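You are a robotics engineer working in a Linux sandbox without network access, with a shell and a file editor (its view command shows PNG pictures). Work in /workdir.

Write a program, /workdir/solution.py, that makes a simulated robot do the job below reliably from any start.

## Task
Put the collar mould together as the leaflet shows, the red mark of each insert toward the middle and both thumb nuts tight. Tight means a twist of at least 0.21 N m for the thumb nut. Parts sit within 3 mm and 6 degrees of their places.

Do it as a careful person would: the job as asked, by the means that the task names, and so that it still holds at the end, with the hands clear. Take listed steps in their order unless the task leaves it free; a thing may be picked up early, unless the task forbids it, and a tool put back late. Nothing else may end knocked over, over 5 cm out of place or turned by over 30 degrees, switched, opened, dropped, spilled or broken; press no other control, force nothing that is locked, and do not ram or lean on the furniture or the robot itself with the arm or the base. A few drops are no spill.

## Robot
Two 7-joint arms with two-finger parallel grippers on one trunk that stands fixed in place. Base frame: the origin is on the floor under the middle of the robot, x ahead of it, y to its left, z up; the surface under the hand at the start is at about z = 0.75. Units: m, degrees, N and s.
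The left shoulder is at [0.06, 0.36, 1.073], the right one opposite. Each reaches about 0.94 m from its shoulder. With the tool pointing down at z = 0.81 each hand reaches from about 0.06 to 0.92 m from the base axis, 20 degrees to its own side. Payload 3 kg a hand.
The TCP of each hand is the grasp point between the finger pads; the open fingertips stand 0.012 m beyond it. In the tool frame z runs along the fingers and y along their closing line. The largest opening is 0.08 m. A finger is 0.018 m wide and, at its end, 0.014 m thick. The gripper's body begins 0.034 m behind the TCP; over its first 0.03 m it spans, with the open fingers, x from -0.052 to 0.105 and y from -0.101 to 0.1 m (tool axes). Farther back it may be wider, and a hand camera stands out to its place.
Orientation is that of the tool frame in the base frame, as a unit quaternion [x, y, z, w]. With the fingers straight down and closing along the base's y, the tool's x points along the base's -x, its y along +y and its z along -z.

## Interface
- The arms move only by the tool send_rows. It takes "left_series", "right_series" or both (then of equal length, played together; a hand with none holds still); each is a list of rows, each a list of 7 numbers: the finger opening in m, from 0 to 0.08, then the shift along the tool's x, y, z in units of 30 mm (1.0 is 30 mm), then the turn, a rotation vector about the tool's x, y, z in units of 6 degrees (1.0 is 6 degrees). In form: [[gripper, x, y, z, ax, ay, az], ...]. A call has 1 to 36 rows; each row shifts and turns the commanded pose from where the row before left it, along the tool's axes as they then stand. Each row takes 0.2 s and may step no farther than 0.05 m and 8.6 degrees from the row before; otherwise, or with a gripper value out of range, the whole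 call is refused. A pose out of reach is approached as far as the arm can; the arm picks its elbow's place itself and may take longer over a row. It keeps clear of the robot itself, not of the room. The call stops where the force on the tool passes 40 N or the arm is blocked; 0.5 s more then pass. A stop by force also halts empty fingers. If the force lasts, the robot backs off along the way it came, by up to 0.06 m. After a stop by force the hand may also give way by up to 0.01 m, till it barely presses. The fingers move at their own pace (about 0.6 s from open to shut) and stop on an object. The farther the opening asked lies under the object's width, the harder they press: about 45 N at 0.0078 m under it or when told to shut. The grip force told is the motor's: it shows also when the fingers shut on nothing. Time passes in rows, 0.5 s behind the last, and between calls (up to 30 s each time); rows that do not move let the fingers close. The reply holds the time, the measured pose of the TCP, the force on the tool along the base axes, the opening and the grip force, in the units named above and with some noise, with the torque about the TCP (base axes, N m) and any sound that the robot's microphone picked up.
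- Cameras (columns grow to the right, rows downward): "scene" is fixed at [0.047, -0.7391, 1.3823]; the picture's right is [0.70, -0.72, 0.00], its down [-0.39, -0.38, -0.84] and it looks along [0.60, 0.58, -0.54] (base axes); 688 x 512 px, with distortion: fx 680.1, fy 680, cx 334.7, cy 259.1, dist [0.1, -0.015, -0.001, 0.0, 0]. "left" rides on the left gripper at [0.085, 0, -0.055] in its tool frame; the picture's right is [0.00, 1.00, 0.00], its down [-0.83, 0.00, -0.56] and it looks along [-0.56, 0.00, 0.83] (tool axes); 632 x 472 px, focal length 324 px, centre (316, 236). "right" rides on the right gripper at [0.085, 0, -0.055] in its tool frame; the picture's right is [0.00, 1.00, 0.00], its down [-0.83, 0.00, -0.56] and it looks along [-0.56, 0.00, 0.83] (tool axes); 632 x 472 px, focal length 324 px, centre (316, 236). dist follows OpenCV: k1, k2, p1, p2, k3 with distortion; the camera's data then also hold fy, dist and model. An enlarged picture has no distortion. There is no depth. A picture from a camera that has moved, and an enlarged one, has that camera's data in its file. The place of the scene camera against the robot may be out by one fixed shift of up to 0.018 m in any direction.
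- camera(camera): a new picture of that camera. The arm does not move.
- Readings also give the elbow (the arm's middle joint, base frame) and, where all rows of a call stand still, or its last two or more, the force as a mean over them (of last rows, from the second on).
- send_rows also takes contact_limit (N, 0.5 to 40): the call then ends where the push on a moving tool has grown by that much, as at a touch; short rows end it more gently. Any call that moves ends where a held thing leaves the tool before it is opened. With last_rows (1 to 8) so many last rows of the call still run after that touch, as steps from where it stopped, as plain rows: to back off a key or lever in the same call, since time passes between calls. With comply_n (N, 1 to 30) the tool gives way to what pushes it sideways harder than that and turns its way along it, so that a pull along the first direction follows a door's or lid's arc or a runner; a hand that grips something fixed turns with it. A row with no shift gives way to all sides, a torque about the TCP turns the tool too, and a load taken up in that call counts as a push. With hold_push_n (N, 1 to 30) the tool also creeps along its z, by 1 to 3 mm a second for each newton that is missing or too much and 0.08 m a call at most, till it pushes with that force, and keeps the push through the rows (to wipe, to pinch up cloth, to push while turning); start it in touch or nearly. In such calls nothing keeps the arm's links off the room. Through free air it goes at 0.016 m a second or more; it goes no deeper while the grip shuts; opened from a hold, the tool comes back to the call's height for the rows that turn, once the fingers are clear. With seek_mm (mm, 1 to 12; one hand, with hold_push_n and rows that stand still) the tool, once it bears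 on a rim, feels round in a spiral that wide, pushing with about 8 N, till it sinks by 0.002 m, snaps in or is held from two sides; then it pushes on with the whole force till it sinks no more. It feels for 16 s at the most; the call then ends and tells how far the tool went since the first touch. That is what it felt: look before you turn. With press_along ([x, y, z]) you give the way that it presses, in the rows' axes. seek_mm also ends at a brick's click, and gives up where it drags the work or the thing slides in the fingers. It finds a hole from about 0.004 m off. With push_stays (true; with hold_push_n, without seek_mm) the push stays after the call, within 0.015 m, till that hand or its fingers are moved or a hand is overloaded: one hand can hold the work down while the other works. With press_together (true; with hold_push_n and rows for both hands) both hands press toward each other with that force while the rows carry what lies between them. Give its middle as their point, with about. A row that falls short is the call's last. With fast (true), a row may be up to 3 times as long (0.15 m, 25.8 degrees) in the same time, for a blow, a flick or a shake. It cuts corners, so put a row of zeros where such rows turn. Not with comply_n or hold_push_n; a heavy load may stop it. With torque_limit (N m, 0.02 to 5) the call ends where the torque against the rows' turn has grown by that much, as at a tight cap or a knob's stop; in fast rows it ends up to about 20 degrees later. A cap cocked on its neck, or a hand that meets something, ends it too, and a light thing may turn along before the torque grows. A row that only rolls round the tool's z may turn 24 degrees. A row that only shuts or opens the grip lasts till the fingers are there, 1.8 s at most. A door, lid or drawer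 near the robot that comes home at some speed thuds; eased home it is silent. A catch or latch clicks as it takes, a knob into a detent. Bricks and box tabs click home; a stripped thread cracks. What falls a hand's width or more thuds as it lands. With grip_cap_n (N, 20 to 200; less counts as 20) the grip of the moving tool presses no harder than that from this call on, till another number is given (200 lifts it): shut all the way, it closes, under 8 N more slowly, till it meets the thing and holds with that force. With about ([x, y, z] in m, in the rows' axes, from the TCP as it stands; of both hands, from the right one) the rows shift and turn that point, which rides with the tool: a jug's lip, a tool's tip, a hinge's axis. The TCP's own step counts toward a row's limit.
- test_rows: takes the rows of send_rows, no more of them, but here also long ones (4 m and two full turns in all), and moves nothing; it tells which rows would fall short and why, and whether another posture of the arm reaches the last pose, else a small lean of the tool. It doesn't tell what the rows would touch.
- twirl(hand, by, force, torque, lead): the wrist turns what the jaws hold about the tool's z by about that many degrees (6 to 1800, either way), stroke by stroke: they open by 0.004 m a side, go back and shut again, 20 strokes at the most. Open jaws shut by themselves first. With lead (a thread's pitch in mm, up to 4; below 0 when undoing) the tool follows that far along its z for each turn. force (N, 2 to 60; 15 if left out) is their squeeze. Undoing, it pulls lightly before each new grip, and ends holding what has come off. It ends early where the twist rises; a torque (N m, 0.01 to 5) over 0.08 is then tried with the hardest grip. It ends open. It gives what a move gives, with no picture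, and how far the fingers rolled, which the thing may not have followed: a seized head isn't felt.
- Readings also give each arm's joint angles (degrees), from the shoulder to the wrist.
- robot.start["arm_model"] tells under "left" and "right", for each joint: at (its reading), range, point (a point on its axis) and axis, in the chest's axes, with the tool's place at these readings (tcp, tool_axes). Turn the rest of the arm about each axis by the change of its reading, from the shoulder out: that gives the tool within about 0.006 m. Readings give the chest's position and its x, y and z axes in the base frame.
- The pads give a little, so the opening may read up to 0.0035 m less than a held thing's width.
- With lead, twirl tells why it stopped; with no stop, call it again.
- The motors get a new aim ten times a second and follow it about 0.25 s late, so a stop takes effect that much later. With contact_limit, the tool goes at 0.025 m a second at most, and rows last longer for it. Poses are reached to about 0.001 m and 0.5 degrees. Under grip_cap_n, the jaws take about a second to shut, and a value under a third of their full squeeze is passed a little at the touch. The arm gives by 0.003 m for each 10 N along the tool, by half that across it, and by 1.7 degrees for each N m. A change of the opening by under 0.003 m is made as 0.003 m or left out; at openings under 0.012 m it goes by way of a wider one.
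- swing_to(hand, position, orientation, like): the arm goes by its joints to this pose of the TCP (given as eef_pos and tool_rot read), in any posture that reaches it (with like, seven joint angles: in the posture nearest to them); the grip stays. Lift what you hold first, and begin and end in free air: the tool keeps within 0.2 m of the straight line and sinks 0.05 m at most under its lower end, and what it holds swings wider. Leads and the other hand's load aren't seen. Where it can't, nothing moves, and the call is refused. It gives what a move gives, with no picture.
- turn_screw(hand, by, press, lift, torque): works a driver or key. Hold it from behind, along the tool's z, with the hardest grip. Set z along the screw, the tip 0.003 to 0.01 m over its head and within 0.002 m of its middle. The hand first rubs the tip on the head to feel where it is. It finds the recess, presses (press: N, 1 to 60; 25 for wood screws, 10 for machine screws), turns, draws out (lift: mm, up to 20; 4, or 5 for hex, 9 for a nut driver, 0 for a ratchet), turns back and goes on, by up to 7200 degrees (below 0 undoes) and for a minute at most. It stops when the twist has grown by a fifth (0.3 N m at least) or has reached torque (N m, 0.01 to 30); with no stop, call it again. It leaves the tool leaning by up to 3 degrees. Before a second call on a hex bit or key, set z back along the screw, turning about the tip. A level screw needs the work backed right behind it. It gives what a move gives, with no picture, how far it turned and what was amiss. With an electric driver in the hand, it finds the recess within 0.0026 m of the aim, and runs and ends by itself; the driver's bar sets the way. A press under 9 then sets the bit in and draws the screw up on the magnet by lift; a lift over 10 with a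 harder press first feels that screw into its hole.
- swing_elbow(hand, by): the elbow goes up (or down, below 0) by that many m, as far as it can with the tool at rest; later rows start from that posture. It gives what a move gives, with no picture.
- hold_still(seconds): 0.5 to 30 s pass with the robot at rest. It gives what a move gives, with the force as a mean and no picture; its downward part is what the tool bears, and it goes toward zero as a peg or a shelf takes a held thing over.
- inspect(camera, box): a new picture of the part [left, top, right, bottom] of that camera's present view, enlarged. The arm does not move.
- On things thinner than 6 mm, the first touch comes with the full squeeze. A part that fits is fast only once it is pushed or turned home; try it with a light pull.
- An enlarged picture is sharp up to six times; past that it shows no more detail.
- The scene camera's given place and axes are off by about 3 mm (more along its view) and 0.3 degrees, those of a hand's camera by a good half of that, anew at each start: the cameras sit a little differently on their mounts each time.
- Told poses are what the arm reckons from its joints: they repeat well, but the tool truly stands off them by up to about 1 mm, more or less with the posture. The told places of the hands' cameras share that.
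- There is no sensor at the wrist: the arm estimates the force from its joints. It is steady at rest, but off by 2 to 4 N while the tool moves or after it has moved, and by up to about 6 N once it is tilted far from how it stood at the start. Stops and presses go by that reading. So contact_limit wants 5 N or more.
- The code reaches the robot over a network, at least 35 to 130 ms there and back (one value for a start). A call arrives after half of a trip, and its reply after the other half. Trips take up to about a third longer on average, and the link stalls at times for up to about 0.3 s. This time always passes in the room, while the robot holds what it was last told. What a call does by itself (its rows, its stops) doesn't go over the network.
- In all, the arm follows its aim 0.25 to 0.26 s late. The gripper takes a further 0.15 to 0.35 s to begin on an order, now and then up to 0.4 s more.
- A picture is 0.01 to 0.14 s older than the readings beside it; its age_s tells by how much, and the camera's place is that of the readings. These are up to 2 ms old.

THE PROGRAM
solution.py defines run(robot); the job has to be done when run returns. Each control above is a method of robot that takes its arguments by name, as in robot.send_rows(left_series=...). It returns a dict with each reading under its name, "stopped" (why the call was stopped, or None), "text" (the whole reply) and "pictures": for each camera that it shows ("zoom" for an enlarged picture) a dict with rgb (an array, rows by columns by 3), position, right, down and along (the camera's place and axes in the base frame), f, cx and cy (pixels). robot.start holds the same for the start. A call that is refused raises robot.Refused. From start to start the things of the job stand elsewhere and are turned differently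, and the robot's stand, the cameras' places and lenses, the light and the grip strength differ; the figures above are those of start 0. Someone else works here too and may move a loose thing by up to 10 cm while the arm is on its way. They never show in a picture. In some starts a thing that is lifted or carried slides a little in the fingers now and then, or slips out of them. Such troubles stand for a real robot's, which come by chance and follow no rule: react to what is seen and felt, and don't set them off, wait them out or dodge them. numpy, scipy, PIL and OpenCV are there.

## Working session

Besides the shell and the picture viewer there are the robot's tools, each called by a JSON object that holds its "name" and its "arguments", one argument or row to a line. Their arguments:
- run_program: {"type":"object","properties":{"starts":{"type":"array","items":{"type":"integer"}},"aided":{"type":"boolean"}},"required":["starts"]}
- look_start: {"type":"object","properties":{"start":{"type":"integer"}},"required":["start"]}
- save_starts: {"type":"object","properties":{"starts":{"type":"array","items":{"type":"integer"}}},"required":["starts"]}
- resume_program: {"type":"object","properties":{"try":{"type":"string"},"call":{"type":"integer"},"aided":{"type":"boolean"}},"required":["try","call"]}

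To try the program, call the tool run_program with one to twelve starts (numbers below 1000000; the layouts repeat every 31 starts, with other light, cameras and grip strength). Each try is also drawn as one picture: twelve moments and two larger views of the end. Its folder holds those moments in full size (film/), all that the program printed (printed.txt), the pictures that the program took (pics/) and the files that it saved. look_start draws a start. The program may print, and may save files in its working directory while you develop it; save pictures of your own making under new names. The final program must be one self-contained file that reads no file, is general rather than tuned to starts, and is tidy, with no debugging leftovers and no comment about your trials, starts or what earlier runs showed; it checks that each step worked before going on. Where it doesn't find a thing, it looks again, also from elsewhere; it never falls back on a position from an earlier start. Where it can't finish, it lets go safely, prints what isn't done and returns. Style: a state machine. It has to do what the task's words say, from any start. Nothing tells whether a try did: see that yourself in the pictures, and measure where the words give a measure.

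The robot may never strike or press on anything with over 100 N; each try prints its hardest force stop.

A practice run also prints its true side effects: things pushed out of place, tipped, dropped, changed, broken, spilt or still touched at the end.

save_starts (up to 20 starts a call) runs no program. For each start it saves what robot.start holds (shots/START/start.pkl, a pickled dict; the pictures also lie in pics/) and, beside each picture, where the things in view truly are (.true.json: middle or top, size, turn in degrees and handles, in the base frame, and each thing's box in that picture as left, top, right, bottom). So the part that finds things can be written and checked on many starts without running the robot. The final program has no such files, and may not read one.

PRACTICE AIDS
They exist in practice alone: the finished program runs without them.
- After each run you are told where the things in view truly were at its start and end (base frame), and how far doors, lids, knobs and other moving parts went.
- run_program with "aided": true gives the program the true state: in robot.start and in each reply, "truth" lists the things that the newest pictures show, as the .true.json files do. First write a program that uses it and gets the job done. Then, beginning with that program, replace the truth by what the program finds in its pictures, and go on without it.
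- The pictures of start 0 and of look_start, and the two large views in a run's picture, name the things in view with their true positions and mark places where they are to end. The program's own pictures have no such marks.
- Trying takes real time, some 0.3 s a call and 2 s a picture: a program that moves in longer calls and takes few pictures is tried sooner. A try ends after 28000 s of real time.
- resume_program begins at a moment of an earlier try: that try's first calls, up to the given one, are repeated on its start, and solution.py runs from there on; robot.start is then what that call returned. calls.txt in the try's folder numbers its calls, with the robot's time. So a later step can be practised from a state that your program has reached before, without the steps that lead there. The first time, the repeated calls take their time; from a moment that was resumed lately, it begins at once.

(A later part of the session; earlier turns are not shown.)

```bash
cd /workdir; cat src/h_hand.py dev/z_dev.py dev/lg.sh; ls dev runs | tr '\n' ' '
```

```text
# ---------------------------------------------------------------- the hands

class Trouble(Exception):
    """A step did not go as it should."""


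class Hand:
    def __init__(self, robot, side):
        self.robot, self.side = robot, side
        self.mount = None
        self.grip = 80.0
        self.read(robot.start)

    def read(self, reply):
        position, quaternion = reply[f"{self.side}_eef_pos"], reply[f"{self.side}_tool_rot"]
        self.pose = frame(np.array(position) * 1000 - TABLE_ORIGIN, Rotation.from_quat(quaternion).as_matrix())
        self.opening = reply[f"{self.side}_opening"] * 1000
        self.elbow = np.array(reply[f"{self.side}_elbow"]) * 1000 - TABLE_ORIGIN
        return reply["stopped"]

    def wound(self, pose):
        """A tool pose's yaw, counted within the range of the wrist."""
        middle = wrist_middle(self.side, pose[:3, 3])
        return middle + wrap(yaw_of(pose) - middle)

    def between(self, start, end, step=45.0, angle=8.3):
        """Tool poses on the straight way from one pose to another."""
        yaws = np.array([self.wound(start), self.wound(end)])
        lean = turn(-UP * yaws[0]) @ start[:3, :3]
        change = turn_vector(lean.T @ turn(-UP * yaws[1]) @ end[:3, :3])
        shift = end[:3, 3] - start[:3, 3]
        count = int(max(np.linalg.norm(shift) / step, (np.ptp(yaws) + np.linalg.norm(change)) / angle)) + 1
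        return [frame(start[:3, 3] + share * shift,
                      turn(UP * (yaws[0] + share * (yaws[1] - yaws[0]))) @ lean @ turn(share * change))
                for share in np.arange(1, count + 1) / count]

    def row(self, shift=(0, 0, 0), rotation=(0, 0, 0)):
        return [float(value) for value in (self.grip / 1000, *np.divide(shift, 30), *np.divide(rotation, 6))]

    def rows(self, poses, step=45.0, angle=8.3, start=None):
        rows, last = [], self.pose if start is None else start
        for pose in poses:
            for point in self.between(last, pose, step, angle):
                change, last = inverse(last) @ point, point
                rows.append(self.row(change[:3, 3], turn_vector(change[:3, :3])))
        return rows

    def send(self, rows, **options):
        """Plays rows and tells why they were stopped, if they were."""
        for first in range(0, len(rows), 36):
            stopped = self.read(self.robot.send_rows(**{f"{self.side}_series": rows[first:first + 36]}, **options))
            if stopped:
                return stopped
        return None

    def move(self, *poses, step=45.0, angle=8.3, **options):
        """Goes through these poses, which are expected to be free."""
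        stopped = self.send(self.rows(poses, step, angle), **options)
        miss = inverse(self.pose) @ poses[-1]
        if stopped:
            raise Trouble(f"the {self.side} hand did not get through: {stopped}")
        if np.linalg.norm(miss[:3, 3]) > 6 or np.linalg.norm(turn_vector(miss[:3, :3])) > 4:
            self.ease(poses[-1])
            raise Trouble(f"the {self.side} hand fell short")

    def ease(self, commanded):
        """Takes the commanded pose back to where the hand really is."""
        self.send(self.rows([self.pose], start=commanded))

    def reaches(self, poses):
        reply = self.robot.test_rows(**{f"{self.side}_series": self.rows(poses, 300, 60)})
        return f"{self.side} hand would fall short" not in reply

        self.grip = opening
        return self.send([self.row()])

    def roll(self, angle, step=23.9):
        """Rows that turn the tool about its own axis; above 0 they tighten a thread."""
        count = int(abs(angle) / step) + 1
        return [self.row(rotation=(0, 0, angle / count))] * count

    def raise_elbow(self):
        """Brings the elbow back above the arm when it has swung to the side."""
        out = unit((self.pose[:3, 3] - SHOULDERS[self.side])[:2])
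        x, y, _ = self.elbow - SHOULDERS[self.side]
        if not -110 < (out[0] * y - out[1] * x) * np.sign(SHOULDERS[self.side][1]) < 45:
            self.read(self.robot.swing_elbow(hand=self.side, by=0.2))

    def route(self, goal, relief, load):
        """The lowest way over the things on the table to a pose above the goal."""
        options = []
        for limit in max(self.pose[0, 3], goal[0, 3]) - np.array([0, 50, 100, 150, 220, 300]):
            corners = [self.pose, *(at(x=min(0, limit - pose[0, 3])) @ pose for pose in (self.pose, goal)), goal]
            legs = [self.between(a, b, 15, 6) for a, b in zip(corners, corners[1:])]
            way = np.array([self.pose] + sum(legs, []))
            needed = way[:, 2, 3] + relief.headroom(way, self.opening if len(load) else self.grip, load)
            corners = [at(z=max(0, needed.max() - pose[2, 3])) @ pose for pose in corners]
            way[:, 2, 3] = np.maximum(way[:, 2, 3], needed.max())
            cost = 3 * needed.max() + 15 * len(way) + 2000 * np.isinf(strain(self.side, way)).mean()
            corners += [at(z=max(0, needed[-1] - goal[2, 3])) @ goal]
            options.append((cost, corners))
        return min(options, key=lambda option: option[0])[1]

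    def travel(self, goal, relief, load=np.zeros((0, 3))):
        """Rises, crosses the table and comes down to the goal, or to where it is still clear above it."""
        raised, *corners, end = self.route(goal, relief, load)
        if raised[2, 3] > self.pose[2, 3] + 2:
            self.move(raised, step=25)
        kept = [pose for pose, after in zip(corners, corners[1:]) if min(span(pose[:3, 3], after[:3, 3]),
                                                                         span(pose[:3, 3], raised[:3, 3])) > 1]
        self.move(*kept, corners[-1])
        if end[2, 3] < corners[-1][2, 3] - 2:
            self.move(end, step=25)
        self.raise_elbow()

    def look(self):
        self.read(self.robot.hold_still(seconds=0.5))
        reply = self.robot.camera(camera=self.side)
        return View(reply["pictures"][self.side], self.pose, self.opening, self.mount)

    def look_closely(self, point, radius):
        """A whole picture and an enlarged one of the surroundings of a point."""
        view = self.look()
        half = np.clip(radius / view.pixel_size(point), 40, 200) * view.size / view.size[1]
        middle = np.clip(view.project(point), half, view.size - half)
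        reply = self.robot.inspect(camera=self.side, box=[int(value) for value in (*middle - half, *middle + half)])
        return [view, View(reply["pictures"]["zoom"], self.pose, self.opening, view.mount)]


# ---- development instrumentation
import pickle, traceback
_SH = []; _LOG = open('log.txt', 'w'); _T = {'t': 0, 'state': '', 'truth': []}
def _log(*a): print(*a, file=_LOG, flush=True)
np.set_printoptions(precision=1, suppress=True, linewidth=200)
def _p(P): return '(%.1f %.1f %.1f y%.1f t%.1f)' % (*P[:3, 3], yaw_of(P), min(tilt_of(P), 180 - tilt_of(P))) if P is not None else 'None'
_print = print
def print(*a, **k):
    _print(*a, **k)
    if 'file' not in k: _print('PRINT', *a, file=_LOG, flush=True)
class _Spy:
    def __init__(s, r): s.r = r; s.start = r.start; s.Refused = r.Refused; s.n = 0; s.side = 'left'
    def __getattr__(s, name):
        def call(**k):
            r = getattr(s.r, name)(**k); s.n += 1; _T['t'] = r.get('time', _T['t']); _T['n'] = s.n
            if r.get('truth'): _T['truth'] = r['truth']
            side = k.get('hand') or k.get('camera') or ('left' if 'left_series' in k else 'right' if 'right_series' in k else s.side); s.side = side
            opt = {a: b for a, b in k.items() if not a.endswith('series') and a not in ('hand', 'camera', 'box', 'press_along')}
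            ex = {a: r[a] for a in r if not a.startswith(("left", "right", "chest", "stopped")) and a not in ('stopped', 'text', 'time', 'truth', 'pictures')}
            if name in ('camera', 'inspect'): return r
            if name == 'test_rows':
                if ex: _log('  #%d test' % s.n, ex)
                return r
            P = frame(np.array(r[side + '_eef_pos']) * 1000 - TABLE_ORIGIN, Rotation.from_quat(r[side + '_tool_rot']).as_matrix())
            _log('  #%d %.1f %s %s%d %s %s o%.1f g%.0f F%s T%.2f el%s' % (s.n, r['time'], side[0], name[:5], len(k.get(side + '_series', [])), opt or '', _p(P), r[side + '_opening'] * 1000, r[side + '_grasp_force'], np.round(r[side + '_ft_force']).astype(int), r[side + '_torque'][2], np.round(np.array(r[side + '_elbow']) * 1000 - TABLE_ORIGIN).astype(int)), r['stopped'] or '', ex or '')
            return r
        return call
_vinit = View.__init__
def _vi(self, picture, tool, opening, mount=None):
    _vinit(self, picture, tool, opening, mount); self.idx = len(_SH)
    _SH.append((_T['state'], {k: picture[k] for k in ('rgb', 'position', 'right', 'down', 'along', 'f', 'cx', 'cy')}, tool, opening, mount, _T['truth']))
View.__init__ = _vi
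_fit = fit
def fit(views, shape, pose, *a, **k):
    r = _fit(views, shape, pose, *a, **k)
    if _T['state'] != 'survey':
        _log('    fit v%s n%d' % ([v.idx for v in views], len(shape.points)), _p(r[0]), 'moved', r[0][:3, 3] - pose[:3, 3], 'share %.2f' % r[1])
    return r
_mark = toward_mark
def toward_mark(views, pose):
    r = _mark(views, pose)
    if _T['state'] != 'survey': _log('    mark %.0f plain %.2f' % (yaw_of(r[0]), r[1]))
    return r
def _wrap(name):
    f = getattr(Job, name)
    def g(self):
        _T['state'] = name; _log('%s t=%.0f call %s' % (name.upper(), _T['t'], _T.get('n')))
        r = f(self)
        if name == 'survey':
            _log('  things', [t.kind.name[:4] + _p(t.pose) for t in self.things]); _log('  mounts', [h.mount[:3, 3] if h.mount is not None else None for h in self.hands.values()])
        if name == 'choose' and r == self.approach:
            l = self.leg; _log('  leg', l.thing.kind.name, l.side, 'cost %.1f' % l.cost, 'grasp', _p(l.grasp), 'goal', _p(l.goal), 'seat' if l.seat else 'table')
        if name == 'aim': _log('  hold', self.hold[:3, 3], 'axis', np.degrees(self.hold[:2, 2]), 'target', _p(self.target), 'tool', _p(self.target @ inverse(self.hold)))
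        return r
    g.__name__ = name; setattr(Job, name, g)
for _n in 'survey hunt choose approach grasp drag carry aim lower release note check take_nut run_down tighten recover finish'.split():
    if hasattr(Job, _n): _wrap(_n)
_run = run
def run(robot):
    try: _run(_Spy(robot))
    except Exception: _print(traceback.format_exc()[-900:]); _log(traceback.format_exc())
    finally: pickle.dump(_SH, open('sh.pkl', 'wb')); _print('t=%.0f' % _T['t'])
#!/bin/bash
# lg.sh run [from] [to]
sed -E 's/ \{"(left|right) joints allow[^}]*\}//; s/\{.seconds.: 0.5\} //; s/; the commanded pose is now the measured one//' /workdir/runs/$1*/log.txt | sed -n "${2:-1},${3:-\$}p" | cut -c1-${W:-170}
dev: dv.py e1.py e2.py e3.py e4.py e5.py e6.py e7.py exp.sh f14.pkl f28.pkl f4.pkl g1.py geo.py lg.sh lib0.py lib1.py mont.py o1.txt o2.txt plot.py sheet.py sheet_left0.png sheet_left1.png sheet_left2.png sheet_left3.png sheet_right0.png sheet_right1.png sheet_right2.png sheet_right3.png sheet_scene0.png sheet_scene1.png sheet_scene2.png sheet_scene3.png sv.pkl t1.py t10.py t11.py t12.py t13.py t14.py t15.py t2.py t20.py t21.py t3.py t30.py t31.py t32.py t33.py t34.py t35.py t36.py t36b.py t37.py t4.py t5.py t6.py t7.py t8.py t9.py table.pkl top.py truth.py v.png v1.png v2.png v3.png x1.py x2.py x3.py x4.py x5.py x6.py x7.py z_dev.py  runs: 003_start1 004_start2 005_start26 006_start0 007_start0 008_start0 009_start31 009_start32 009_start33 009_start34 009_start35 009_start36 009_start37 009_start38 009_start39 009_start40 009_start41 009_start42 010_start0 011_start0 012_start0 013_start0 014_start0 014_start1 014_start3 014_start8 015_start8 016_start0 017_start0 018_start0 018_start3 018_start4 018_start8 019_start0 020_start8 021_start3 022_start0 022_start14 022_start7 022_start8 023_start14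 024_start14 025_start14 026_start12 026_start14 026_start3 026_start5 027_start2 027_start20 027_start27 027_start9 028_start1 028_start10 028_start7 028_start8 
```

```bash
cd /workdir; cat runs/028_start8/printed.txt | head -60; grep -n "PRINT\|^[A-Z]" runs/028_start8/log.txt | awk '{printf "%s | ", $0}' | cut -c1-6000
```

```text
carry: the left hand did not get through: stopped in row 2 (left hand): the held thing left the tool; the commanded pose is now the measured one
aim: the cavity insert has slipped from the fingers
the cavity insert is in its place
the cavity insert is in its place
the core pin is in its place
the core pin is in its place
the guide pin is in its place
carry: the right hand did not get through: stopped in row 4 (right hand): the held thing left the tool; the commanded pose is now the measured one
approach: the guide pin is not where it was
approach: the guide pin is not where it was
approach: the guide pin is not where it was
approach: the guide pin is not where it was
the guide pin is in its place
the cover plate is in its place
the sprue bush is in its place
the thumb nut is in its place
the thumb nut is tight
the thumb nut is in its place
tighten: the nut is not tight
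the thumb nut is tight
the mould is together and both nuts are tight
t=1149
1:SURVEY t=0 call None | 12:HUNT t=15 call 12 | 13:CHOOSE t=15 call 12 | 18:APPROACH t=34 call 15 | 23:GRASP t=37 call 19 | 27:CARRY t=42 call 22 | 31:AIM t=45 call 25 | 35:LOWER t=46 call 28 | 39:RELEASE t=50 call 31 | 42:CHOOSE t=52 call 33 | 46:APPROACH t=52 call 35 | 51:GRASP t=57 call 39 | 55:DRAG t=61 call 42 | 58:RELEASE t=67 call 44 | 61:SURVEY t=70 call 46 | 74:HUNT t=88 call 60 | 75:CHOOSE t=88 call 60 | 80:APPROACH t=101 call 63 | 84:GRASP t=104 call 66 | 88:DRAG t=109 call 69 | 91:RELEASE t=114 call 71 | 94:SURVEY t=116 call 73 | 107:HUNT t=133 call 87 | 108:CHOOSE t=133 call 87 | 113:APPROACH t=146 call 90 | 118:GRASP t=150 call 94 | 122:CARRY t=154 call 97 | 126:PRINT carry: the left hand did not get through: stopped in row 2 (left hand): the held thing left the tool; the commanded pose is now the measured one | 127:RECOVER t=159 call 100 | 128:CARRY t=159 call 100 | 132:AIM t=163 call 103 | 134:PRINT aim: the cavity insert has slipped from the fingers | 135:RECOVER t=164 call 106 | 138:SURVEY t=166 call 108 | 162:HUNT t=233 call 139 | 172:HUNT t=254 call 144 | 173:CHOOSE t=254 call 144 | 178:APPROACH t=277 call 147 | 184:CHOOSE t=282 call 152 | 188:APPROACH t=282 call 154 | 200:GRASP t=301 call 159 | 204:CARRY t=308 call 162 | 209:AIM t=311 call 166 | 214:LOWER t=312 call 169 | 219:RELEASE t=319 call 173 | 222:CHECK t=321 call 175 | 228:PRINT the cavity insert is in its place | 229:CHOOSE t=322 call 178 | 234:APPROACH t=326 call 181 | 239:GRASP t=332 call 185 | 243:CARRY t=336 call 188 | 247:AIM t=342 call 191 | 252:LOWER t=342 call 194 | 256:RELEASE t=347 call 197 | 259:CHECK t=350 call 199 | 265:PRINT the cavity insert is in its place | 266:CHOOSE t=351 call 202 | 271:APPROACH t=356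 call 205 | 275:GRASP t=360 call 209 | 279:CARRY t=364 call 212 | 283:AIM t=368 call 215 | 289:LOWER t=369 call 218 | 293:RELEASE t=373 call 221 | 296:CHECK t=376 call 223 | 301:PRINT the core pin is in its place | 302:CHOOSE t=377 call 226 | 306:APPROACH t=377 call 228 | 310:GRASP t=380 call 232 | 314:CARRY t=384 call 235 | 317:AIM t=387 call 237 | 326:LOWER t=388 call 240 | 330:RELEASE t=392 call 243 | 333:CHECK t=394 call 245 | 338:PRINT the core pin is in its place | 339:CHOOSE t=395 call 248 | 343:APPROACH t=395 call 250 | 348:GRASP t=401 call 255 | 352:CARRY t=405 call 258 | 355:AIM t=408 call 260 | 360:LOWER t=409 call 263 | 364:RELEASE t=413 call 266 | 367:CHECK t=416 call 268 | 372:PRINT the guide pin is in its place | 373:CHOOSE t=416 call 271 | 377:APPROACH t=416 call 273 | 382:GRASP t=420 call 278 | 386:CARRY t=424 call 281 | 388:PRINT carry: the right hand did not get through: stopped in row 4 (right hand): the held thing left the tool; the commanded pose is now the measured one | 389:RECOVER t=425 call 282 | 392:SURVEY t=428 call 284 | 404:HUNT t=444 call 297 | 405:CHOOSE t=444 call 297 | 410:APPROACH t=455 call 300 | 417:PRINT approach: the guide pin is not where it was | 418:RECOVER t=458 call 304 | 419:SURVEY t=458 call 304 | 444:HUNT t=528 call 336 | 451:HUNT t=558 call 341 | 452:CHOOSE t=558 call 341 | 456:APPROACH t=558 call 343 | 462:PRINT approach: the guide pin is not where it was | 463:RECOVER t=566 call 347 | 464:SURVEY t=566 call 347 | 480:HUNT t=598 call 366 | 481:CHOOSE t=598 call 366 | 486:APPROACH t=611 call 369 | 493:PRINT approach: the guide pin is not where it was | 494:RECOVER t=614 call 373 | 495:SURVEY t=614 call 373 | 511:HUNT t=648 call 392 | 512:CHOOSE t=648 call 392 | 517:APPROACH t=662 call 395 | 524:PRINT approach: the guide pin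 is not where it was | 525:RECOVER t=666 call 399 | 526:SURVEY t=666 call 399 | 543:HUNT t=702 call 419 | 544:CHOOSE t=702 call 419 | 549:APPROACH t=715 call 422 | 557:CHOOSE t=720 call 427 | 561:APPROACH t=720 call 429 | 567:GRASP t=726 call 433 | 571:CARRY t=731 call 436 | 575:AIM t=738 call 439 | 580:LOWER t=739 call 442 | 584:RELEASE t=743 call 445 | 587:CHECK t=746 call 447 | 592:PRINT the guide pin is in its place | 593:CHOOSE t=747 call 450 | 598:APPROACH t=752 call 453 | 602:GRASP t=756 call 457 | 606:CARRY t=761 call 460 | 609:AIM t=764 call 462 | 617:LOWER t=765 call 465 | 625:RELEASE t=773 call 472 | 628:CHECK t=776 call 474 | 633:PRINT the cover plate is in its place | 634:CHOOSE t=777 call 477 | 639:APPROACH t=782 call 480 | 644:GRASP t=786 call 485 | 648:CARRY t=790 call 488 | 652:AIM t=794 call 491 | 658:LOWER t=795 call 494 | 662:RELEASE t=798 call 497 | 665:CHECK t=801 call 499 | 670:PRINT the sprue bush is in its place | 671:CHOOSE t=802 call 502 | 675:APPROACH t=802 call 504 | 680:GRASP t=806 call 509 | 684:CARRY t=811 call 512 | 687:AIM t=813 call 514 | 692:LOWER t=814 call 517 | 696:RELEASE t=818 call 520 | 699:CHECK t=820 call 522 | 704:PRINT the thumb nut is in its place | 705:CHOOSE t=822 call 525 | 706:TAKE_NUT t=822 call 525 | 716:RUN_DOWN t=832 call 533 | 730:TIGHTEN t=882 call 546 | 751:PRINT the thumb nut is tight | 752:CHOOSE t=931 call 565 | 756:APPROACH t=931 call 567 | 762:GRASP t=937 call 573 | 766:CARRY t=941 call 576 | 769:AIM t=945 call 578 | 774:LOWER t=946 call 581 | 778:RELEASE t=950 call 584 | 781:CHECK t=952 call 586 | 786:PRINT the thumb nut is in its place | 787:CHOOSE t=953 call 589 | 788:TAKE_NUT t=953 call 589 | 798:RUN_DOWN t=966 call 597 | 812:TIGHTEN t=1019 call 610 | 837:PRINT tighten: the nut is not tight | 838:RECOVER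 t=1090 call 633 | 839:SURVEY t=1090 call 633 | 851:HUNT t=1109 call 646 | 852:CHOOSE t=1109 call 646 | 853:TAKE_NUT t=1109 call 646 | 863:RUN_DOWN t=1126 call 654 | 867:TIGHTEN t=1133 call 657 | 878:PRINT the thumb nut is tight | 879:CHOOSE t=1146 call 666 | 880:FINISH t=1146 call 666 | 882:PRINT the mould is together and both nuts are tight | 
```

```bash
cd /workdir; cat runs/028_start7/printed.txt | head -60; grep -n "PRINT\|^[A-Z]" runs/028_start7/log.txt | awk '{printf "%s | ", $0}' | cut -c1-3000
```

```text
carry: the left hand did not get through: stopped in row 6 (left hand): the held thing left the tool; the commanded pose is now the measured one
lower: the left hand did not get through: stopped in row 1 (left hand): the held thing left the tool; the commanded pose is now the measured one
aim: the cavity insert has slipped from the fingers
approach: the cavity insert is not where it was
approach: the cavity insert is not where it was
no cavity insert is found where a hand can take it
no cavity insert is found where a hand can take it
no cavity insert is found where a hand can take it
no cavity insert is found where a hand can take it
approach: the cavity insert is not where it was
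approach: the cavity insert is not where it was
no cavity insert is found where a hand can take it
not done: placing a cavity insert, placing a core pin, placing a core pin, placing a guide pin, placing a guide pin, placing a cover plate, placing a sprue bush, placing a thumb nut, placing a thumb nut, tightening a thumb nut, tightening a thumb nut
t=1217
1:SURVEY t=0 call None | 12:HUNT t=14 call 12 | 13:CHOOSE t=14 call 12 | 18:APPROACH t=27 call 15 | 23:GRASP t=31 call 19 | 27:CARRY t=36 call 22 | 30:PRINT carry: the left hand did not get through: stopped in row 6 (left hand): the held thing left the tool; the commanded pose is now the measured one | 31:RECOVER t=39 call 24 | 34:SURVEY t=42 call 26 | 58:HUNT t=111 call 57 | 65:HUNT t=132 call 62 | 74:HUNT t=135 call 66 | 75:CHOOSE t=135 call 66 | 79:APPROACH t=135 call 68 | 86:GRASP t=149 call 74 | 90:CARRY t=153 call 77 | 94:AIM t=159 call 80 | 99:LOWER t=160 call 83 | 102:PRINT lower: the left hand did not get through: stopped in row 1 (left hand): the held thing left the tool; the commanded pose is now the measured one | 103:RECOVER t=162 call 85 | 104:CARRY t=162 call 85 | 108:AIM t=167 call 88 | 110:PRINT aim: the cavity insert has slipped from the fingers | 111:RECOVER t=168 call 91 | 114:SURVEY t=171 call 93 | 138:HUNT t=245 call 124 | 148:HUNT t=265 call 129 | 157:HUNT t=269 call 133 | 158:CHOOSE t=269 call 133 | 162:APPROACH t=269 call 135 | 172:PRINT approach: the cavity insert is not where it was | 173:RECOVER t=281 call 140 | 174:SURVEY t=281 call 140 | 198:HUNT t=349 call 171 | 208:HUNT t=370 call 176 | 217:HUNT t=375 call 180 | 238:HUNT t=379 call 184 | 245:HUNT t=384 call 188 | 246:CHOOSE t=384 call 188 | 250:APPROACH t=384 call 190 | 266:PRINT approach: the cavity insert is not where it was | 267:RECOVER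 t=395 call 195 | 268:SURVEY t=395 call 195 | 292:HUNT t=466 call 226 | 302:HUNT t=487 call 231 | 317:HUNT t=491 call 235 | 322:HUNT t=498 call 239 | 328:HUNT t=502 call 243 | 345:HUNT t=510 call 249 | 346:CHOOSE t=510 call 249 | 347:PRINT no cavity insert is found where a hand can take it | 348:SURVEY t=510 call 249 | 372:HUNT t=583 call 280 | 383:HUNT t=607 call 286 | 398:HUNT t=611 call 290 | 406:HUNT t=620 call 295 | 412:HUNT t=624 call 299 | 428:HUNT t=631 call 304 | 429:CHOOSE t=631 call 304 | 430:PRINT no cavity insert is found where a hand can take it | 431:SURVEY t=631 call 304 | 455:HUNT t=704 call 335 | 466:HUNT t=726 call 341 | 481:HUNT t=730 call 345 | 485:HUNT t=738 call 350 | 492:HUNT t=745 call 355 | 507:HUNT t=750 call 359 | 508:CHOOSE t=750 call 359 | 509:PRINT no cavity insert is found where a hand can take it | 510:SURVEY t=750 call 359 | 534:HUNT t=824 call 390 | 545:HUNT t=846 call 396 | 560:HUNT t=850 call 400 | 568:HUNT t=863 call 405 | 574:HUNT t=866 call 409 | 590:HUNT t=877 call 414 | 591:CHOOSE t=877 call 414 | 592:PRINT no cavity insert is found where a hand can take it | 593:SURVEY t=877 call 414 | 617:HUNT t=947 call 445 | 628:HUNT t=971 call 451 | 629:CHOOSE t=971 call 451 | 634:APPROACH t=981 call 454 | 643:CHOOSE t=986 call 458 | 647:APPROACH t=986 call 460 | 656:CHOOSE t=992 call 464 | 660:APPROACH t=992 call 466 | 669:PRINT approach: the cavity insert is not where it was | 670:RECOVER t=998 call 470 | 671:SURVEY t=998 call 470 | 695:HUNT t=1062 call 501 | 705:HUNT t=1083 call 506 | 706:CHOOSE t
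```

```bash
cd /workdir; W=200 dev/lg.sh 028_start8 372 572
```

```text
PRINT the guide pin is in its place
CHOOSE t=416 call 271
  #272 test {'every row is in reach': ''}
  #273 test {'every row is in reach': ''}
  leg guide pin right cost 0.2 grasp (745.8 -321.8 37.0 y60.0 t0.0) goal (722.6 24.0 16.0 y9.7 t0.0) seat
APPROACH t=416 call 273
  #274 418.6 r send_5  (745.6 -321.3 92.7 y60.0 t0.5) o24.0 g0 F[-2  0  1] T-0.03 el[ 329 -372  508]  
  #275 419.3 r send_1  (746.3 -321.8 82.2 y60.0 t0.3) o24.0 g0 F[0 2 1] T-0.04 el[ 332 -370  503]  
  #276 420.4 r hold_0 (745.8 -321.8 81.9 y60.0 t0.4) o24.0 g0 F[-1  0  0] T-0.01 el[ 332 -371  504]  
    fit v[70, 71] n96 (745.5 -322.0 -0.2 y-0.0 t0.0) moved [ 0.4  0.5 -0.2] share 0.98
GRASP t=420 call 278
  #279 421.7 r send_3  (745.5 -321.9 55.9 y60.0 t0.4) o24.0 g0 F[-3 -1  1] T-0.05 el[ 340 -372  490]  
  #280 423.0 r send_4 {'contact_limit': 9} (745.6 -322.4 36.3 y60.0 t0.2) o24.0 g0 F[-1 -1  1] T0.05 el[ 347 -370  479]  
  #281 424.2 r send_1  (745.6 -322.4 36.3 y60.0 t0.2) o11.2 g24 F[ 0 -1  2] T0.05 el[ 347 -370  479]  
CARRY t=424 call 281
  #282 425.3 r send_4  (745.5 -322.1 104.8 y60.0 t0.2) o0.0 g17 F[-2  0  0] T-0.12 el[ 324 -371  515] stopped in row 4 (right hand): the held thing left the tool 
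PRINT carry: the right hand did not get through: stopped in row 4 (right hand): the held thing left the tool
RECOVER t=425 call 282
  #283 426.5 r send_1  (745.5 -322.2 104.5 y60.0 t0.2) o14.0 g0 F[-2  0  0] T-0.07 el[ 324 -371  514]  
  #284 427.8 r send_4  (745.2 -322.1 150.0 y60.0 t0.2) o14.0 g0 F[-2 -1  1] T-0.08 el[ 309 -370  534]  
SURVEY t=428 call 284
  #285 430.2 r send_9  (500.6 -259.6 429.2 y-0.1 t0.3) o14.0 g0 F[-1 -1  0] T-0.01 el[  26 -341  647]  
  #286 432.5 l send_5  (654.9 160.6 324.9 y-0.1 t8.0) o80.0 g0 F[ 0 -1  0] T-0.13 el[225 288 595]  
  #287 433.6 l hold_0 (655.0 160.7 324.8 y-0.1 t8.0) o80.0 g0 F[ 0 -1  0] T-0.13 el[225 288 595]  
  #289 435.2 r send_5  (656.3 -159.4 326.0 y-0.0 t8.4) o80.0 g0 F[0 0 1] T0.04 el[ 240 -325  593]  
  #290 436.2 r hold_0 (656.5 -159.4 324.9 y-0.0 t8.3) o80.0 g0 F[1 0 0] T0.00 el[ 239 -326  594]  
  #292 439.8 l send_3  (657.6 290.2 325.0 y-0.2 t8.0) o80.0 g0 F[ 0 -1  0] T0.01 el[213 324 609]  
  #293 440.8 l hold_0 (656.8 290.3 324.7 y-0.1 t8.0) o80.0 g0 F[ 0  0 -1] T0.06 el[213 324 609]  
  #295 442.4 r send_5  (657.1 -339.9 326.0 y0.2 t7.7) o80.0 g0 F[-1  1  0] T0.05 el[ 212 -366  612]  
  #296 443.5 r hold_0 (657.1 -339.6 325.7 y0.1 t7.8) o80.0 g0 F[-1  0  0] T0.03 el[ 212 -365  612]  
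  things ['moul(696.7 -45.7 0.0 y69.8 t0.0)', 'pin (824.9 -329.5 0.0 y95.9 t0.0)', 'leaf(910.8 -24.4 0.0 y-93.6 t0.0)', 'cove(653.9 235.9 0.0 y86.3 t0.0)', 'thum(680.0 -233.0 0.0 y0.0 t0.0)', 'thum(75
  mounts [array([ 85.8,  -0.8, -56. ]), array([ 83.6,  -1. , -55.7])]
HUNT t=444 call 297
CHOOSE t=444 call 297
  #298 454.6 l send_5  (500.7 259.3 429.5 y0.5 t0.1) o80.0 g0 F[0 0 0] T0.09 el[ 39 394 647]  
  #299 test {'every row is in reach': ''}
  #300 test {'every row is in reach': ''}
  leg guide pin right cost 0.2 grasp (539.1 -596.4 37.0 y60.0 t0.0) goal (722.4 23.9 16.0 y9.8 t0.0) seat
APPROACH t=455 call 300
  #301 457.1 r send_9  (539.3 -596.5 82.8 y60.5 t0.1) o23.6 g0 F[ 0 -1  2] T-0.04 el[ 226 -455  588]  
  #302 458.1 r hold_0 (539.0 -596.7 82.8 y60.3 t0.3) o23.6 g0 F[-1 -1  1] T0.06 el[ 226 -454  588]  
    fit v[76, 77] n96 (546.2 -600.0 -0.0 y0.0 t0.0) moved [ 0.1 -0.1 -0. ] share 0.14
    fit v[76, 77] n96 (526.9 -605.9 0.0 y0.0 t0.8) moved [-0.2  0.5  0. ] share 0.14
    fit v[76, 77] n96 (526.8 -605.7 0.0 y-0.0 t1.6) moved [-0.2  0.1  0. ] share 0.15
    fit v[76, 77] n96 (528.3 -606.2 6.0 y11.7 t89.9) moved [ 0.1 -0.   0. ] share 0.31
PRINT approach: the guide pin is not where it was
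RECOVER t=458 call 304
SURVEY t=458 call 304
  #305 462.2 r send_11  (499.9 -259.2 429.7 y-0.5 t0.2) o23.6 g0 F[-1 -1  1] T-0.04 el[  22 -310  644]  
  #306 464.6 l send_5  (655.6 159.8 326.5 y-0.1 t8.0) o80.0 g0 F[-1  1  0] T0.11 el[226 290 595]  
  #307 465.6 l hold_0 (655.9 160.9 326.6 y-0.0 t8.0) o80.0 g0 F[-1  1  0] T0.06 el[226 290 595]  
  #309 467.2 r send_5  (657.0 -159.2 324.9 y-0.0 t7.8) o80.0 g0 F[-1 -2  2] T-0.17 el[ 247 -347  590]  
  #310 468.6 r swing0 {'by': 0.2} (657.4 -158.9 325.2 y-0.0 t7.8) o80.0 g0 F[-1  0  0] T-0.20 el[ 236 -317  595]  
  #311 469.6 r hold_0 (657.5 -159.2 324.9 y-0.0 t7.8) o80.0 g0 F[-1  0  0] T-0.22 el[ 236 -318  595]  
  #313 474.2 l send_3  (657.6 288.0 323.2 y-0.2 t8.0) o80.0 g0 F[-1  1  0] T0.13 el[214 325 609]  
  #314 475.3 l hold_0 (657.6 288.0 323.2 y-0.2 t8.0) o80.0 g0 F[-1  1  0] T0.13 el[214 325 609]  
  #316 476.9 r send_5  (657.4 -340.9 325.8 y0.1 t7.9) o80.0 g0 F[-1  0  3] T0.02 el[ 213 -359  612]  
  #317 478.0 r hold_0 (657.4 -341.0 325.4 y0.1 t8.0) o80.0 g0 F[-2  0  2] T0.03 el[ 213 -359  612]  
  #319 488.2 l send_6  (686.8 40.0 325.4 y-0.2 t8.0) o80.0 g0 F[-1  2 -1] T0.11 el[278 236 532]  
  #320 489.3 l hold_0 (686.8 40.7 325.4 y-0.2 t8.0) o80.0 g0 F[-1  1  0] T0.06 el[278 237 533]  
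  #322 490.5 r send_3  (686.4 -429.8 324.7 y0.2 t8.1) o80.0 g0 F[-1  0  1] T0.10 el[ 242 -381  594]  
  #323 491.5 r hold_0 (686.9 -429.3 324.6 y0.1 t8.0) o80.0 g0 F[-1  0  0] T-0.08 el[ 242 -380  594]  
  #325 503.8 l send_7  (596.3 309.3 324.4 y0.2 t7.9) o80.0 g0 F[1 0 0] T-0.02 el[157 347 634]  
  #326 504.8 l hold_0 (595.7 308.7 324.4 y0.2 t8.0) o80.0 g0 F[1 1 0] T-0.12 el[157 347 634]  
  #328 507.7 r send_11  (596.9 -39.6 326.6 y-0.0 t8.0) o80.0 g0 F[-1  0  2] T0.03 el[ 221 -291  598]  
  #329 508.7 r hold_0 (596.9 -39.9 326.6 y-0.0 t8.2) o80.0 g0 F[-1  0  2] T-0.04 el[ 221 -291  599]  
  #331 523.4 l send_8  (656.9 200.8 325.8 y-60.0 t8.2) o80.0 g0 F[-1  1  0] T0.11 el[215 303 605]  
  #332 524.4 l hold_0 (656.9 200.8 325.7 y-59.7 t8.1) o80.0 g0 F[-1  1  0] T0.10 el[215 303 605]  
  #334 527.1 r send_10  (657.3 -200.2 325.8 y60.2 t8.0) o80.0 g0 F[-3  0  2] T0.09 el[ 223 -328  604]  
  #335 528.1 r hold_0 (657.1 -200.1 325.5 y60.0 t8.0) o80.0 g0 F[-2  1  1] T0.11 el[ 222 -328  605]  
  things ['moul(696.8 -45.9 0.0 y69.8 t0.0)', 'pin (825.7 -330.1 0.0 y95.8 t0.0)', 'leaf(910.0 -25.3 0.0 y-93.5 t0.0)', 'cove(653.5 235.9 0.0 y86.4 t0.0)', 'thum(680.3 -233.3 0.0 y-0.0 t0.0)', 'thum(7
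  mounts [array([ 85.8,  -0.8, -56. ]), array([ 83.6,  -1. , -55.7])]
HUNT t=528 call 336
  #337 554.0 l send_9  (500.1 260.2 428.8 y-0.2 t0.3) o80.0 g0 F[ 1  0 -1] T-0.01 el[ 36 389 647]  
  #338 556.5 r send_9  (743.1 -337.3 91.2 y-0.0 t0.4) o60.0 g0 F[-1 -1  0] T-0.09 el[ 326 -355  512]  
  #339 557.5 r hold_0 (743.0 -337.2 91.4 y-0.0 t0.4) o60.0 g0 F[-1 -1  0] T-0.12 el[ 326 -355  513]  
    fit v[88, 89] n96 (734.2 -346.6 -0.0 y0.0 t1.0) moved [ 0.1 -0.  -0. ] share 0.24
    fit v[88, 89] n96 (734.2 -346.7 -0.0 y0.0 t1.2) moved [-0.1 -0.1 -0. ] share 0.24
    fit v[88, 89] n96 (758.6 -354.7 5.9 y112.8 t89.8) moved [-0.  -0.1 -0.1] share 0.79
HUNT t=558 call 341
CHOOSE t=558 call 341
  #342 test {'every row is in reach': ''}
  #343 test {'every row is in reach': ''}
  leg guide pin right cost 3.0 grasp (744.6 -321.6 15.6 y112.8 t50.0) goal (722.4 23.7 23.0 y114.8 t0.0) seat
APPROACH t=558 call 343
  #344 564.6 r send_20  (744.6 -321.0 68.1 y112.7 t49.7) o24.0 g0 F[0 0 0] T-0.09 el[ 331 -286  489]  
  #345 565.6 r hold_0 (744.6 -321.0 68.0 y112.7 t49.7) o24.0 g0 F[0 0 1] T-0.14 el[ 331 -286  489]  
    fit v[90, 91] n96 (738.6 -334.8 0.0 y-0.0 t0.4) moved [-0.  -0.4  0. ] share 0.06
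    fit v[90, 91] n96 (738.6 -334.7 -0.0 y0.0 t0.3) moved [ 0.1  0.1 -0. ] share 0.03
    fit v[90, 91] n96 (723.9 -338.7 6.0 y25.9 t90.0) moved [0.3 0.1 0. ] share 0.16
PRINT approach: the guide pin is not where it was
RECOVER t=566 call 347
SURVEY t=566 call 347
  #348 570.9 r send_20  (498.8 -260.5 428.8 y-0.0 t0.4) o24.0 g0 F[-2 -1  0] T-0.03 el[  27 -360  648]  
  #349 572.5 l send_5  (656.8 160.6 326.0 y-0.2 t8.0) o80.0 g0 F[-2  2  1] T0.06 el[228 293 595]  
  #350 573.5 l hold_0 (656.6 160.7 325.2 y-0.2 t7.9) o80.0 g0 F[-1  2  0] T0.02 el[227 294 595]  
  #352 575.2 r send_5  (655.7 -159.0 326.2 y-0.1 t8.0) o80.0 g0 F[-1  0  1] T-0.21 el[ 234 -314  595]  
  #353 576.2 r hold_0 (655.9 -159.3 325.2 y-0.1 t7.9) o80.0 g0 F[-2  0  1] T-0.08 el[ 233 -314  596]  
  #355 580.2 l send_3  (656.2 290.1 326.0 y0.2 t8.1) o80.0 g0 F[ 0  1 -1] T-0.12 el[213 329 610]  
  #356 581.3 l hold_0 (656.2 289.6 325.2 y0.2 t8.4) o80.0 g0 F[0 1 0] T-0.14 el[213 329 610]  
  #358 582.9 r send_5  (657.7 -340.5 326.1 y0.1 t8.4) o80.0 g0 F[0 0 0] T0.00 el[ 214 -356  611]  
  #359 584.0 r hold_0 (657.7 -340.3 325.7 y0.0 t8.4) o80.0 g0 F[0 0 1] T0.04 el[ 214 -356  611]  
  #361 594.4 l send_6  (686.7 39.5 325.8 y-0.0 t7.8) o80.0 g0 F[0 1 0] T0.01 el[281 243 533]  
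  #362 595.4 l hold_0 (686.7 39.6 325.3 y-0.1 t7.9) o80.0 g0 F[0 1 0] T0.00 el[281 244 534]  
  #364 596.7 r send_3  (686.7 -429.6 326.0 y0.2 t7.7) o80.0 g0 F[-2  2  1] T0.01 el[ 241 -376  594]  
  #365 597.7 r hold_0 (686.7 -429.5 325.6 y0.1 t7.7) o80.0 g0 F[-1  1  1] T0.12 el[ 241 -376  594]  
  things ['moul(696.7 -45.8 0.0 y69.8 t0.0)', 'pin (825.6 -330.3 0.0 y95.9 t0.0)', 'leaf(910.2 -24.0 0.0 y-93.6 t0.0)', 'cove(653.5 236.1 0.0 y86.3 t0.0)', 'thum(680.0 -233.6 0.0 y0.0 t0.0)', 'thum(75
  mounts [array([ 85.8,  -0.8, -56. ]), array([ 83.6,  -1. , -55.7])]
HUNT t=598 call 366
CHOOSE t=598 call 366
  #367 610.7 l send_7  (500.1 259.3 428.5 y0.1 t0.2) o80.0 g0 F[ 0  0 -1] T-0.15 el[ 38 392 647]  
  #368 test {'every row is in reach': ''}
  #369 test {'every row is in reach': ''}
  leg guide pin right cost 0.2 grasp (539.0 -603.4 37.0 y60.0 t0.0) goal (722.3 23.9 16.0 y9.8 t0.0) seat
APPROACH t=611 call 369
  #370 613.2 r send_9  (538.8 -602.4 81.9 y60.1 t0.4) o24.0 g0 F[-2  0  0] T-0.07 el[ 233 -446  586]  
  #371 614.2 r hold_0 (538.6 -602.6 81.8 y60.0 t0.4) o24.0 g0 F[-2 -1  0] T0.17 el[ 233 -446  586]  
    fit v[98, 99] n96 (537.8 -608.7 0.0 y-0.0 t0.0) moved [0.1 0.3 0. ] share 0.13
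    fit v[98, 99] n96 (526.9 -610.6 0.0 y-0.0 t1.0) moved [-0.1  0.8  0. ] share 0.17
    fit v[98, 99] n96 (526.7 -610.4 0.0 y-0.0 t1.7) moved [-0.3  0.2 -0. ] share 0.17
    fit v[98, 99] n96 (528.3 -610.9 5.9 y12.1 t89.8) moved [-0.4  0.1 -0. ] share 0.31
PRINT approach: the guide pin is not where it was
RECOVER t=614 call 373
SURVEY t=614 call 373
  #374 618.4 r send_11  (498.4 -259.9 428.9 y-0.1 t0.6) o24.0 g0 F[-2  0  1] T-0.12 el[  21 -329  646]  
  #375 620.7 l send_5  (656.2 161.7 326.4 y0.1 t7.7) o80.0 g0 F[ 0  0 -1] T0.02 el[225 292 596]  
  #376 621.8 l hold_0 (656.1 161.9 326.6 y0.1 t7.7) o80.0 g0 F[ 0  0 -1] T0.02 el[225 292 597]  
  #378 624.1 r send_5  (655.8 -160.0 326.0 y0.2 t8.2) o79.6 g0 F[-1  0  0] T-0.04 el[ 241 -334  594]  
  #379 625.2 r hold_0 (655.7 -160.0 326.1 y0.2 t8.2) o79.6 g0 F[-1  0  0] T-0.03 el[ 241 -334  594]  
  #381 629.5 l send_3  (657.0 288.1 324.9 y-0.0 t8.3) o80.0 g0 F[-1  1  0] T-0.02 el[214 326 609]  
  #382 630.5 l hold_0 (657.0 287.9 325.1 y-0.0 t8.1) o80.0 g0 F[0 1 0] T-0.02 el[214 326 609]  
  #384 633.0 r send_5  (657.3 -338.1 324.9 y0.2 t7.9) o79.6 g0 F[-1  1  1] T-0.08 el[ 213 -371  611]  
  #385 634.0 r hold_0 (657.4 -337.9 324.8 y0.1 t7.9) o79.6 g0 F[-1  1  1] T-0.07 el[ 213 -371  611]  
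  #387 645.2 l send_6  (686.3 42.4 324.4 y-0.0 t8.1) o80.0 g0 F[ 0  0 -1] T0.00 el[280 243 535]  
  #388 646.2 l hold_0 (686.6 42.6 324.2 y-0.0 t8.1) o80.0 g0 F[ 0  0 -1] T0.01 el[280 243 534]  
  #390 647.5 r send_3  (687.5 -429.8 324.6 y-0.2 t8.0) o79.6 g0 F[-2  0  2] T-0.11 el[ 241 -396  593]  
  #391 648.5 r hold_0 (686.6 -430.1 324.2 y-0.3 t7.9) o79.6 g0 F[-2 -1  2] T-0.01 el[ 240 -396  593]  
  things ['moul(696.8 -45.7 0.0 y69.9 t0.0)', 'pin (824.9 -329.8 0.0 y95.9 t0.0)', 'leaf(910.4 -24.0 0.0 y-93.6 t0.0)', 'cove(653.8 235.8 0.0 y86.4 t0.0)', 'thum(680.0 -233.1 0.0 y-0.0 t0.0)', 'thum(7
  mounts [array([ 85.8,  -0.8, -56. ]), array([ 83.6,  -1. , -55.7])]
HUNT t=648 call 392
CHOOSE t=648 call 392
  #393 662.1 l send_7  (500.7 258.5 429.4 y-0.1 t0.0) o80.0 g0 F[ 0  1 -1] T-0.13 el[ 39 393 647]  
  #394 test {'every row is in reach': ''}
  #395 test {'every row is in reach': ''}
  leg guide pin right cost 0.2 grasp (540.0 -589.9 37.0 y60.0 t0.0) goal (722.4 24.0 16.0 y9.9 t0.0) seat
APPROACH t=662 call 395
  #396 665.4 r send_9  (539.2 -590.8 81.9 y60.1 t0.3) o23.6 g0 F[-1  0  2] T-0.05 el[ 218 -470  587]  
  #397 666.4 r hold_0 (539.3 -590.8 82.0 y60.1 t0.3) o23.6 g0 F[-1  0  2] T-0.04 el[ 218 -470  587]  
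    fit v[106, 107] n96 (547.4 -596.8 0.0 y-0.0 t0.0) moved [0.3 0.2 0. ] share 0.18
    fit v[106, 107] n96 (535.4 -601.8 0.0 y-0.0 t0.5) moved [0.3 0.1 0. ] share 0.14
    fit v[106, 107] n96 (535.9 -601.5 0.1 y-0.0 t0.6) moved [0.6 0.2 0.1] share 0.21
    fit v[106, 107] n96 (538.7 -610.2 6.0 y96.1 t90.0) moved [ 0. -0.  0.] share 0.14
PRINT approach: the guide pin is not where it was
RECOVER t=666 call 399
SURVEY t=666 call 399
  #400 671.3 r send_11  (500.4 -260.5 429.4 y0.1 t0.4) o23.6 g0 F[-2  2  1] T-0.18 el[  20 -289  639]  
  #401 672.9 l send_5  (656.9 159.7 326.3 y-0.2 t7.6) o80.0 g0 F[-1  1 -1] T-0.14 el[227 290 595]  
  #402 673.9 l hold_0 (657.1 159.8 325.2 y-0.1 t7.7) o80.0 g0 F[ 0  1 -2] T-0.08 el[226 290 595]  
  #404 675.6 r send_5  (656.9 -158.9 324.7 y-0.0 t8.5) o80.0 g0 F[-1  0  1] T-0.05 el[ 257 -365  584]  
  #405 676.6 r swing0 {'by': 0.2} (656.3 -159.9 324.2 y-0.0 t8.4) o80.0 g0 F[0 0 1] T-0.18 el[ 248 -349  590]  
  #406 677.7 r hold_0 (656.3 -159.9 324.1 y-0.0 t8.4) o80.0 g0 F[0 0 1] T-0.18 el[ 248 -349  589]  
  #408 681.9 l send_3  (656.8 290.9 325.0 y0.2 t8.1) o80.0 g0 F[ 0  0 -1] T-0.04 el[213 326 609]  
  #409 683.0 l hold_0 (657.1 290.5 325.1 y0.2 t8.1) o80.0 g0 F[ 0  1 -1] T-0.05 el[213 326 609]  
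  #411 685.4 r send_5  (656.7 -338.1 325.1 y0.2 t7.9) o80.0 g0 F[0 0 0] T-0.06 el[ 213 -384  610]  
  #412 686.4 r hold_0 (656.7 -338.1 325.2 y0.2 t7.9) o80.0 g0 F[0 0 0] T-0.05 el[ 213 -384  610]  
  #414 698.9 l send_6  (685.5 41.5 326.9 y-0.1 t8.0) o80.0 g0 F[ 1  1 -2] T-0.10 el[276 239 536]  
  #415 699.9 l hold_0 (685.5 41.3 326.3 y-0.1 t8.0) o80.0 g0 F[ 1  1 -2] T-0.07 el[276 239 535]  
  #417 701.2 r send_3  (686.1 -430.6 325.7 y-0.2 t8.1) o80.0 g0 F[-1  1  1] T-0.25 el[ 239 -411  591]  
  #418 702.2 r hold_0 (686.0 -430.2 325.3 y-0.2 t8.2) o80.0 g0 F[-1  0  0] T-0.09 el[ 239 -410  592]  
  things ['moul(696.5 -45.4 0.0 y69.8 t0.0)', 'pin (824.9 -329.6 0.0 y96.0 t0.0)', 'leaf(909.8 -24.3 0.0 y-93.5 t0.0)', 'cove(653.9 236.0 0.0 y86.3 t0.0)', 'thum(679.9 -232.9 0.0 y0.0 t0.0)', 'thum(75
  mounts [array([ 85.8,  -0.8, -56. ]), array([ 83.6,  -1. , -55.7])]
HUNT t=702 call 419
CHOOSE t=702 call 419
  #420 714.8 l send_7  (500.1 257.5 430.5 y0.1 t0.2) o80.0 g0 F[-1  0 -1] T-0.01 el[ 41 399 647]  
  #421 test {'every row is in reach': ''}
  #422 test {'every row is in reach': ''}
  leg guide pin right cost 0.2 grasp (720.2 -387.2 37.0 y60.0 t0.0) goal (722.1 24.3 16.0 y9.8 t0.0) seat
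APPROACH t=715 call 422
  #423 718.0 r send_9  (720.8 -387.6 83.7 y59.9 t0.3) o24.0 g0 F[-1 -1  1] T-0.14 el[ 312 -448  511]  
  #424 719.0 r swing0 {'by': 0.2} (720.7 -387.4 83.5 y59.9 t0.3) o24.0 g0 F[-2 -1  1] T-0.17 el[ 313 -438  515]  
  #425 720.0 r hold_0 (720.7 -387.5 83.4 y59.9 t0.3) o24.0 g0 F[-2 -1  1] T-0.18 el[ 313 -438  515]  
    fit v[114, 115] n96 (725.1 -392.1 0.1 y-0.0 t0.0) moved [0.7 0.7 0.1] share 0.22
    fit v[114, 115] n96 (726.0 -391.0 0.0 y0.0 t1.6) moved [0.7 0.2 0. ] share 0.26
    fit v[114, 115] n96 (726.1 -390.6 0.1 y0.0 t2.2) moved [0.2 0.3 0. ] share 0.25
    fit v[114, 115] n96 (735.3 -416.4 5.9 y98.0 t89.9) moved [-0.1  0.1 -0.1] share 0.55
CHOOSE t=720 call 427
  #428 test {'every row is in reach': ''}
  #429 test {'every row is in reach': ''}
  leg guide pin right cost 3.0 grasp (730.3 -380.8 15.6 y98.0 t50.0) goal (722.1 24.3 23.0 y114.8 t0.0) seat
APPROACH t=720 call 429
  #430 725.4 r send_11  (730.8 -380.1 68.4 y98.0 t49.8) o24.0 g0 F[ 0 -1  0] T-0.01 el[ 343 -333  484]  
  #431 726.4 r hold_0 (730.8 -380.2 68.3 y98.0 t49.8) o24.0 g0 F[ 0 -2  0] T-0.02 el[ 343 -333  484]  
    fit v[116, 117] n96 (731.2 -384.1 0.0 y-0.0 t0.1) moved [ 0.6 -0.5  0. ] share 0.24
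    fit v[116, 117] n96 (731.3 -384.1 0.1 y-0.0 t0.1) moved [ 0.1 -0.   0. ] share 0.21
    fit v[116, 117] n96 (735.8 -418.0 5.9 y98.5 t89.8) moved [-0.1  0.  -0.1] share 0.67
GRASP t=726 call 433
  #434 728.7 r send_3  (730.1 -382.6 35.0 y98.4 t49.8) o24.0 g0 F[2 0 2] T-0.26 el[ 353 -332  465]  
  #435 730.0 r send_4 {'contact_limit': 9} (730.3 -381.9 15.2 y98.4 t50.1) o24.0 g0 F[0 1 1] T-0.39 el[ 359 -330  451]  
  #436 731.2 r send_1  (730.4 -382.0 15.2 y98.4 t50.1) o10.8 g24 F[1 1 1] T-0.41 el[ 359 -330  452]  
CARRY t=731 call 436
  #437 733.5 r send_5  (730.5 -381.0 116.7 y98.4 t50.1) o10.8 g24 F[ 1 -1  0] T-0.16 el[ 325 -333  512]  
```

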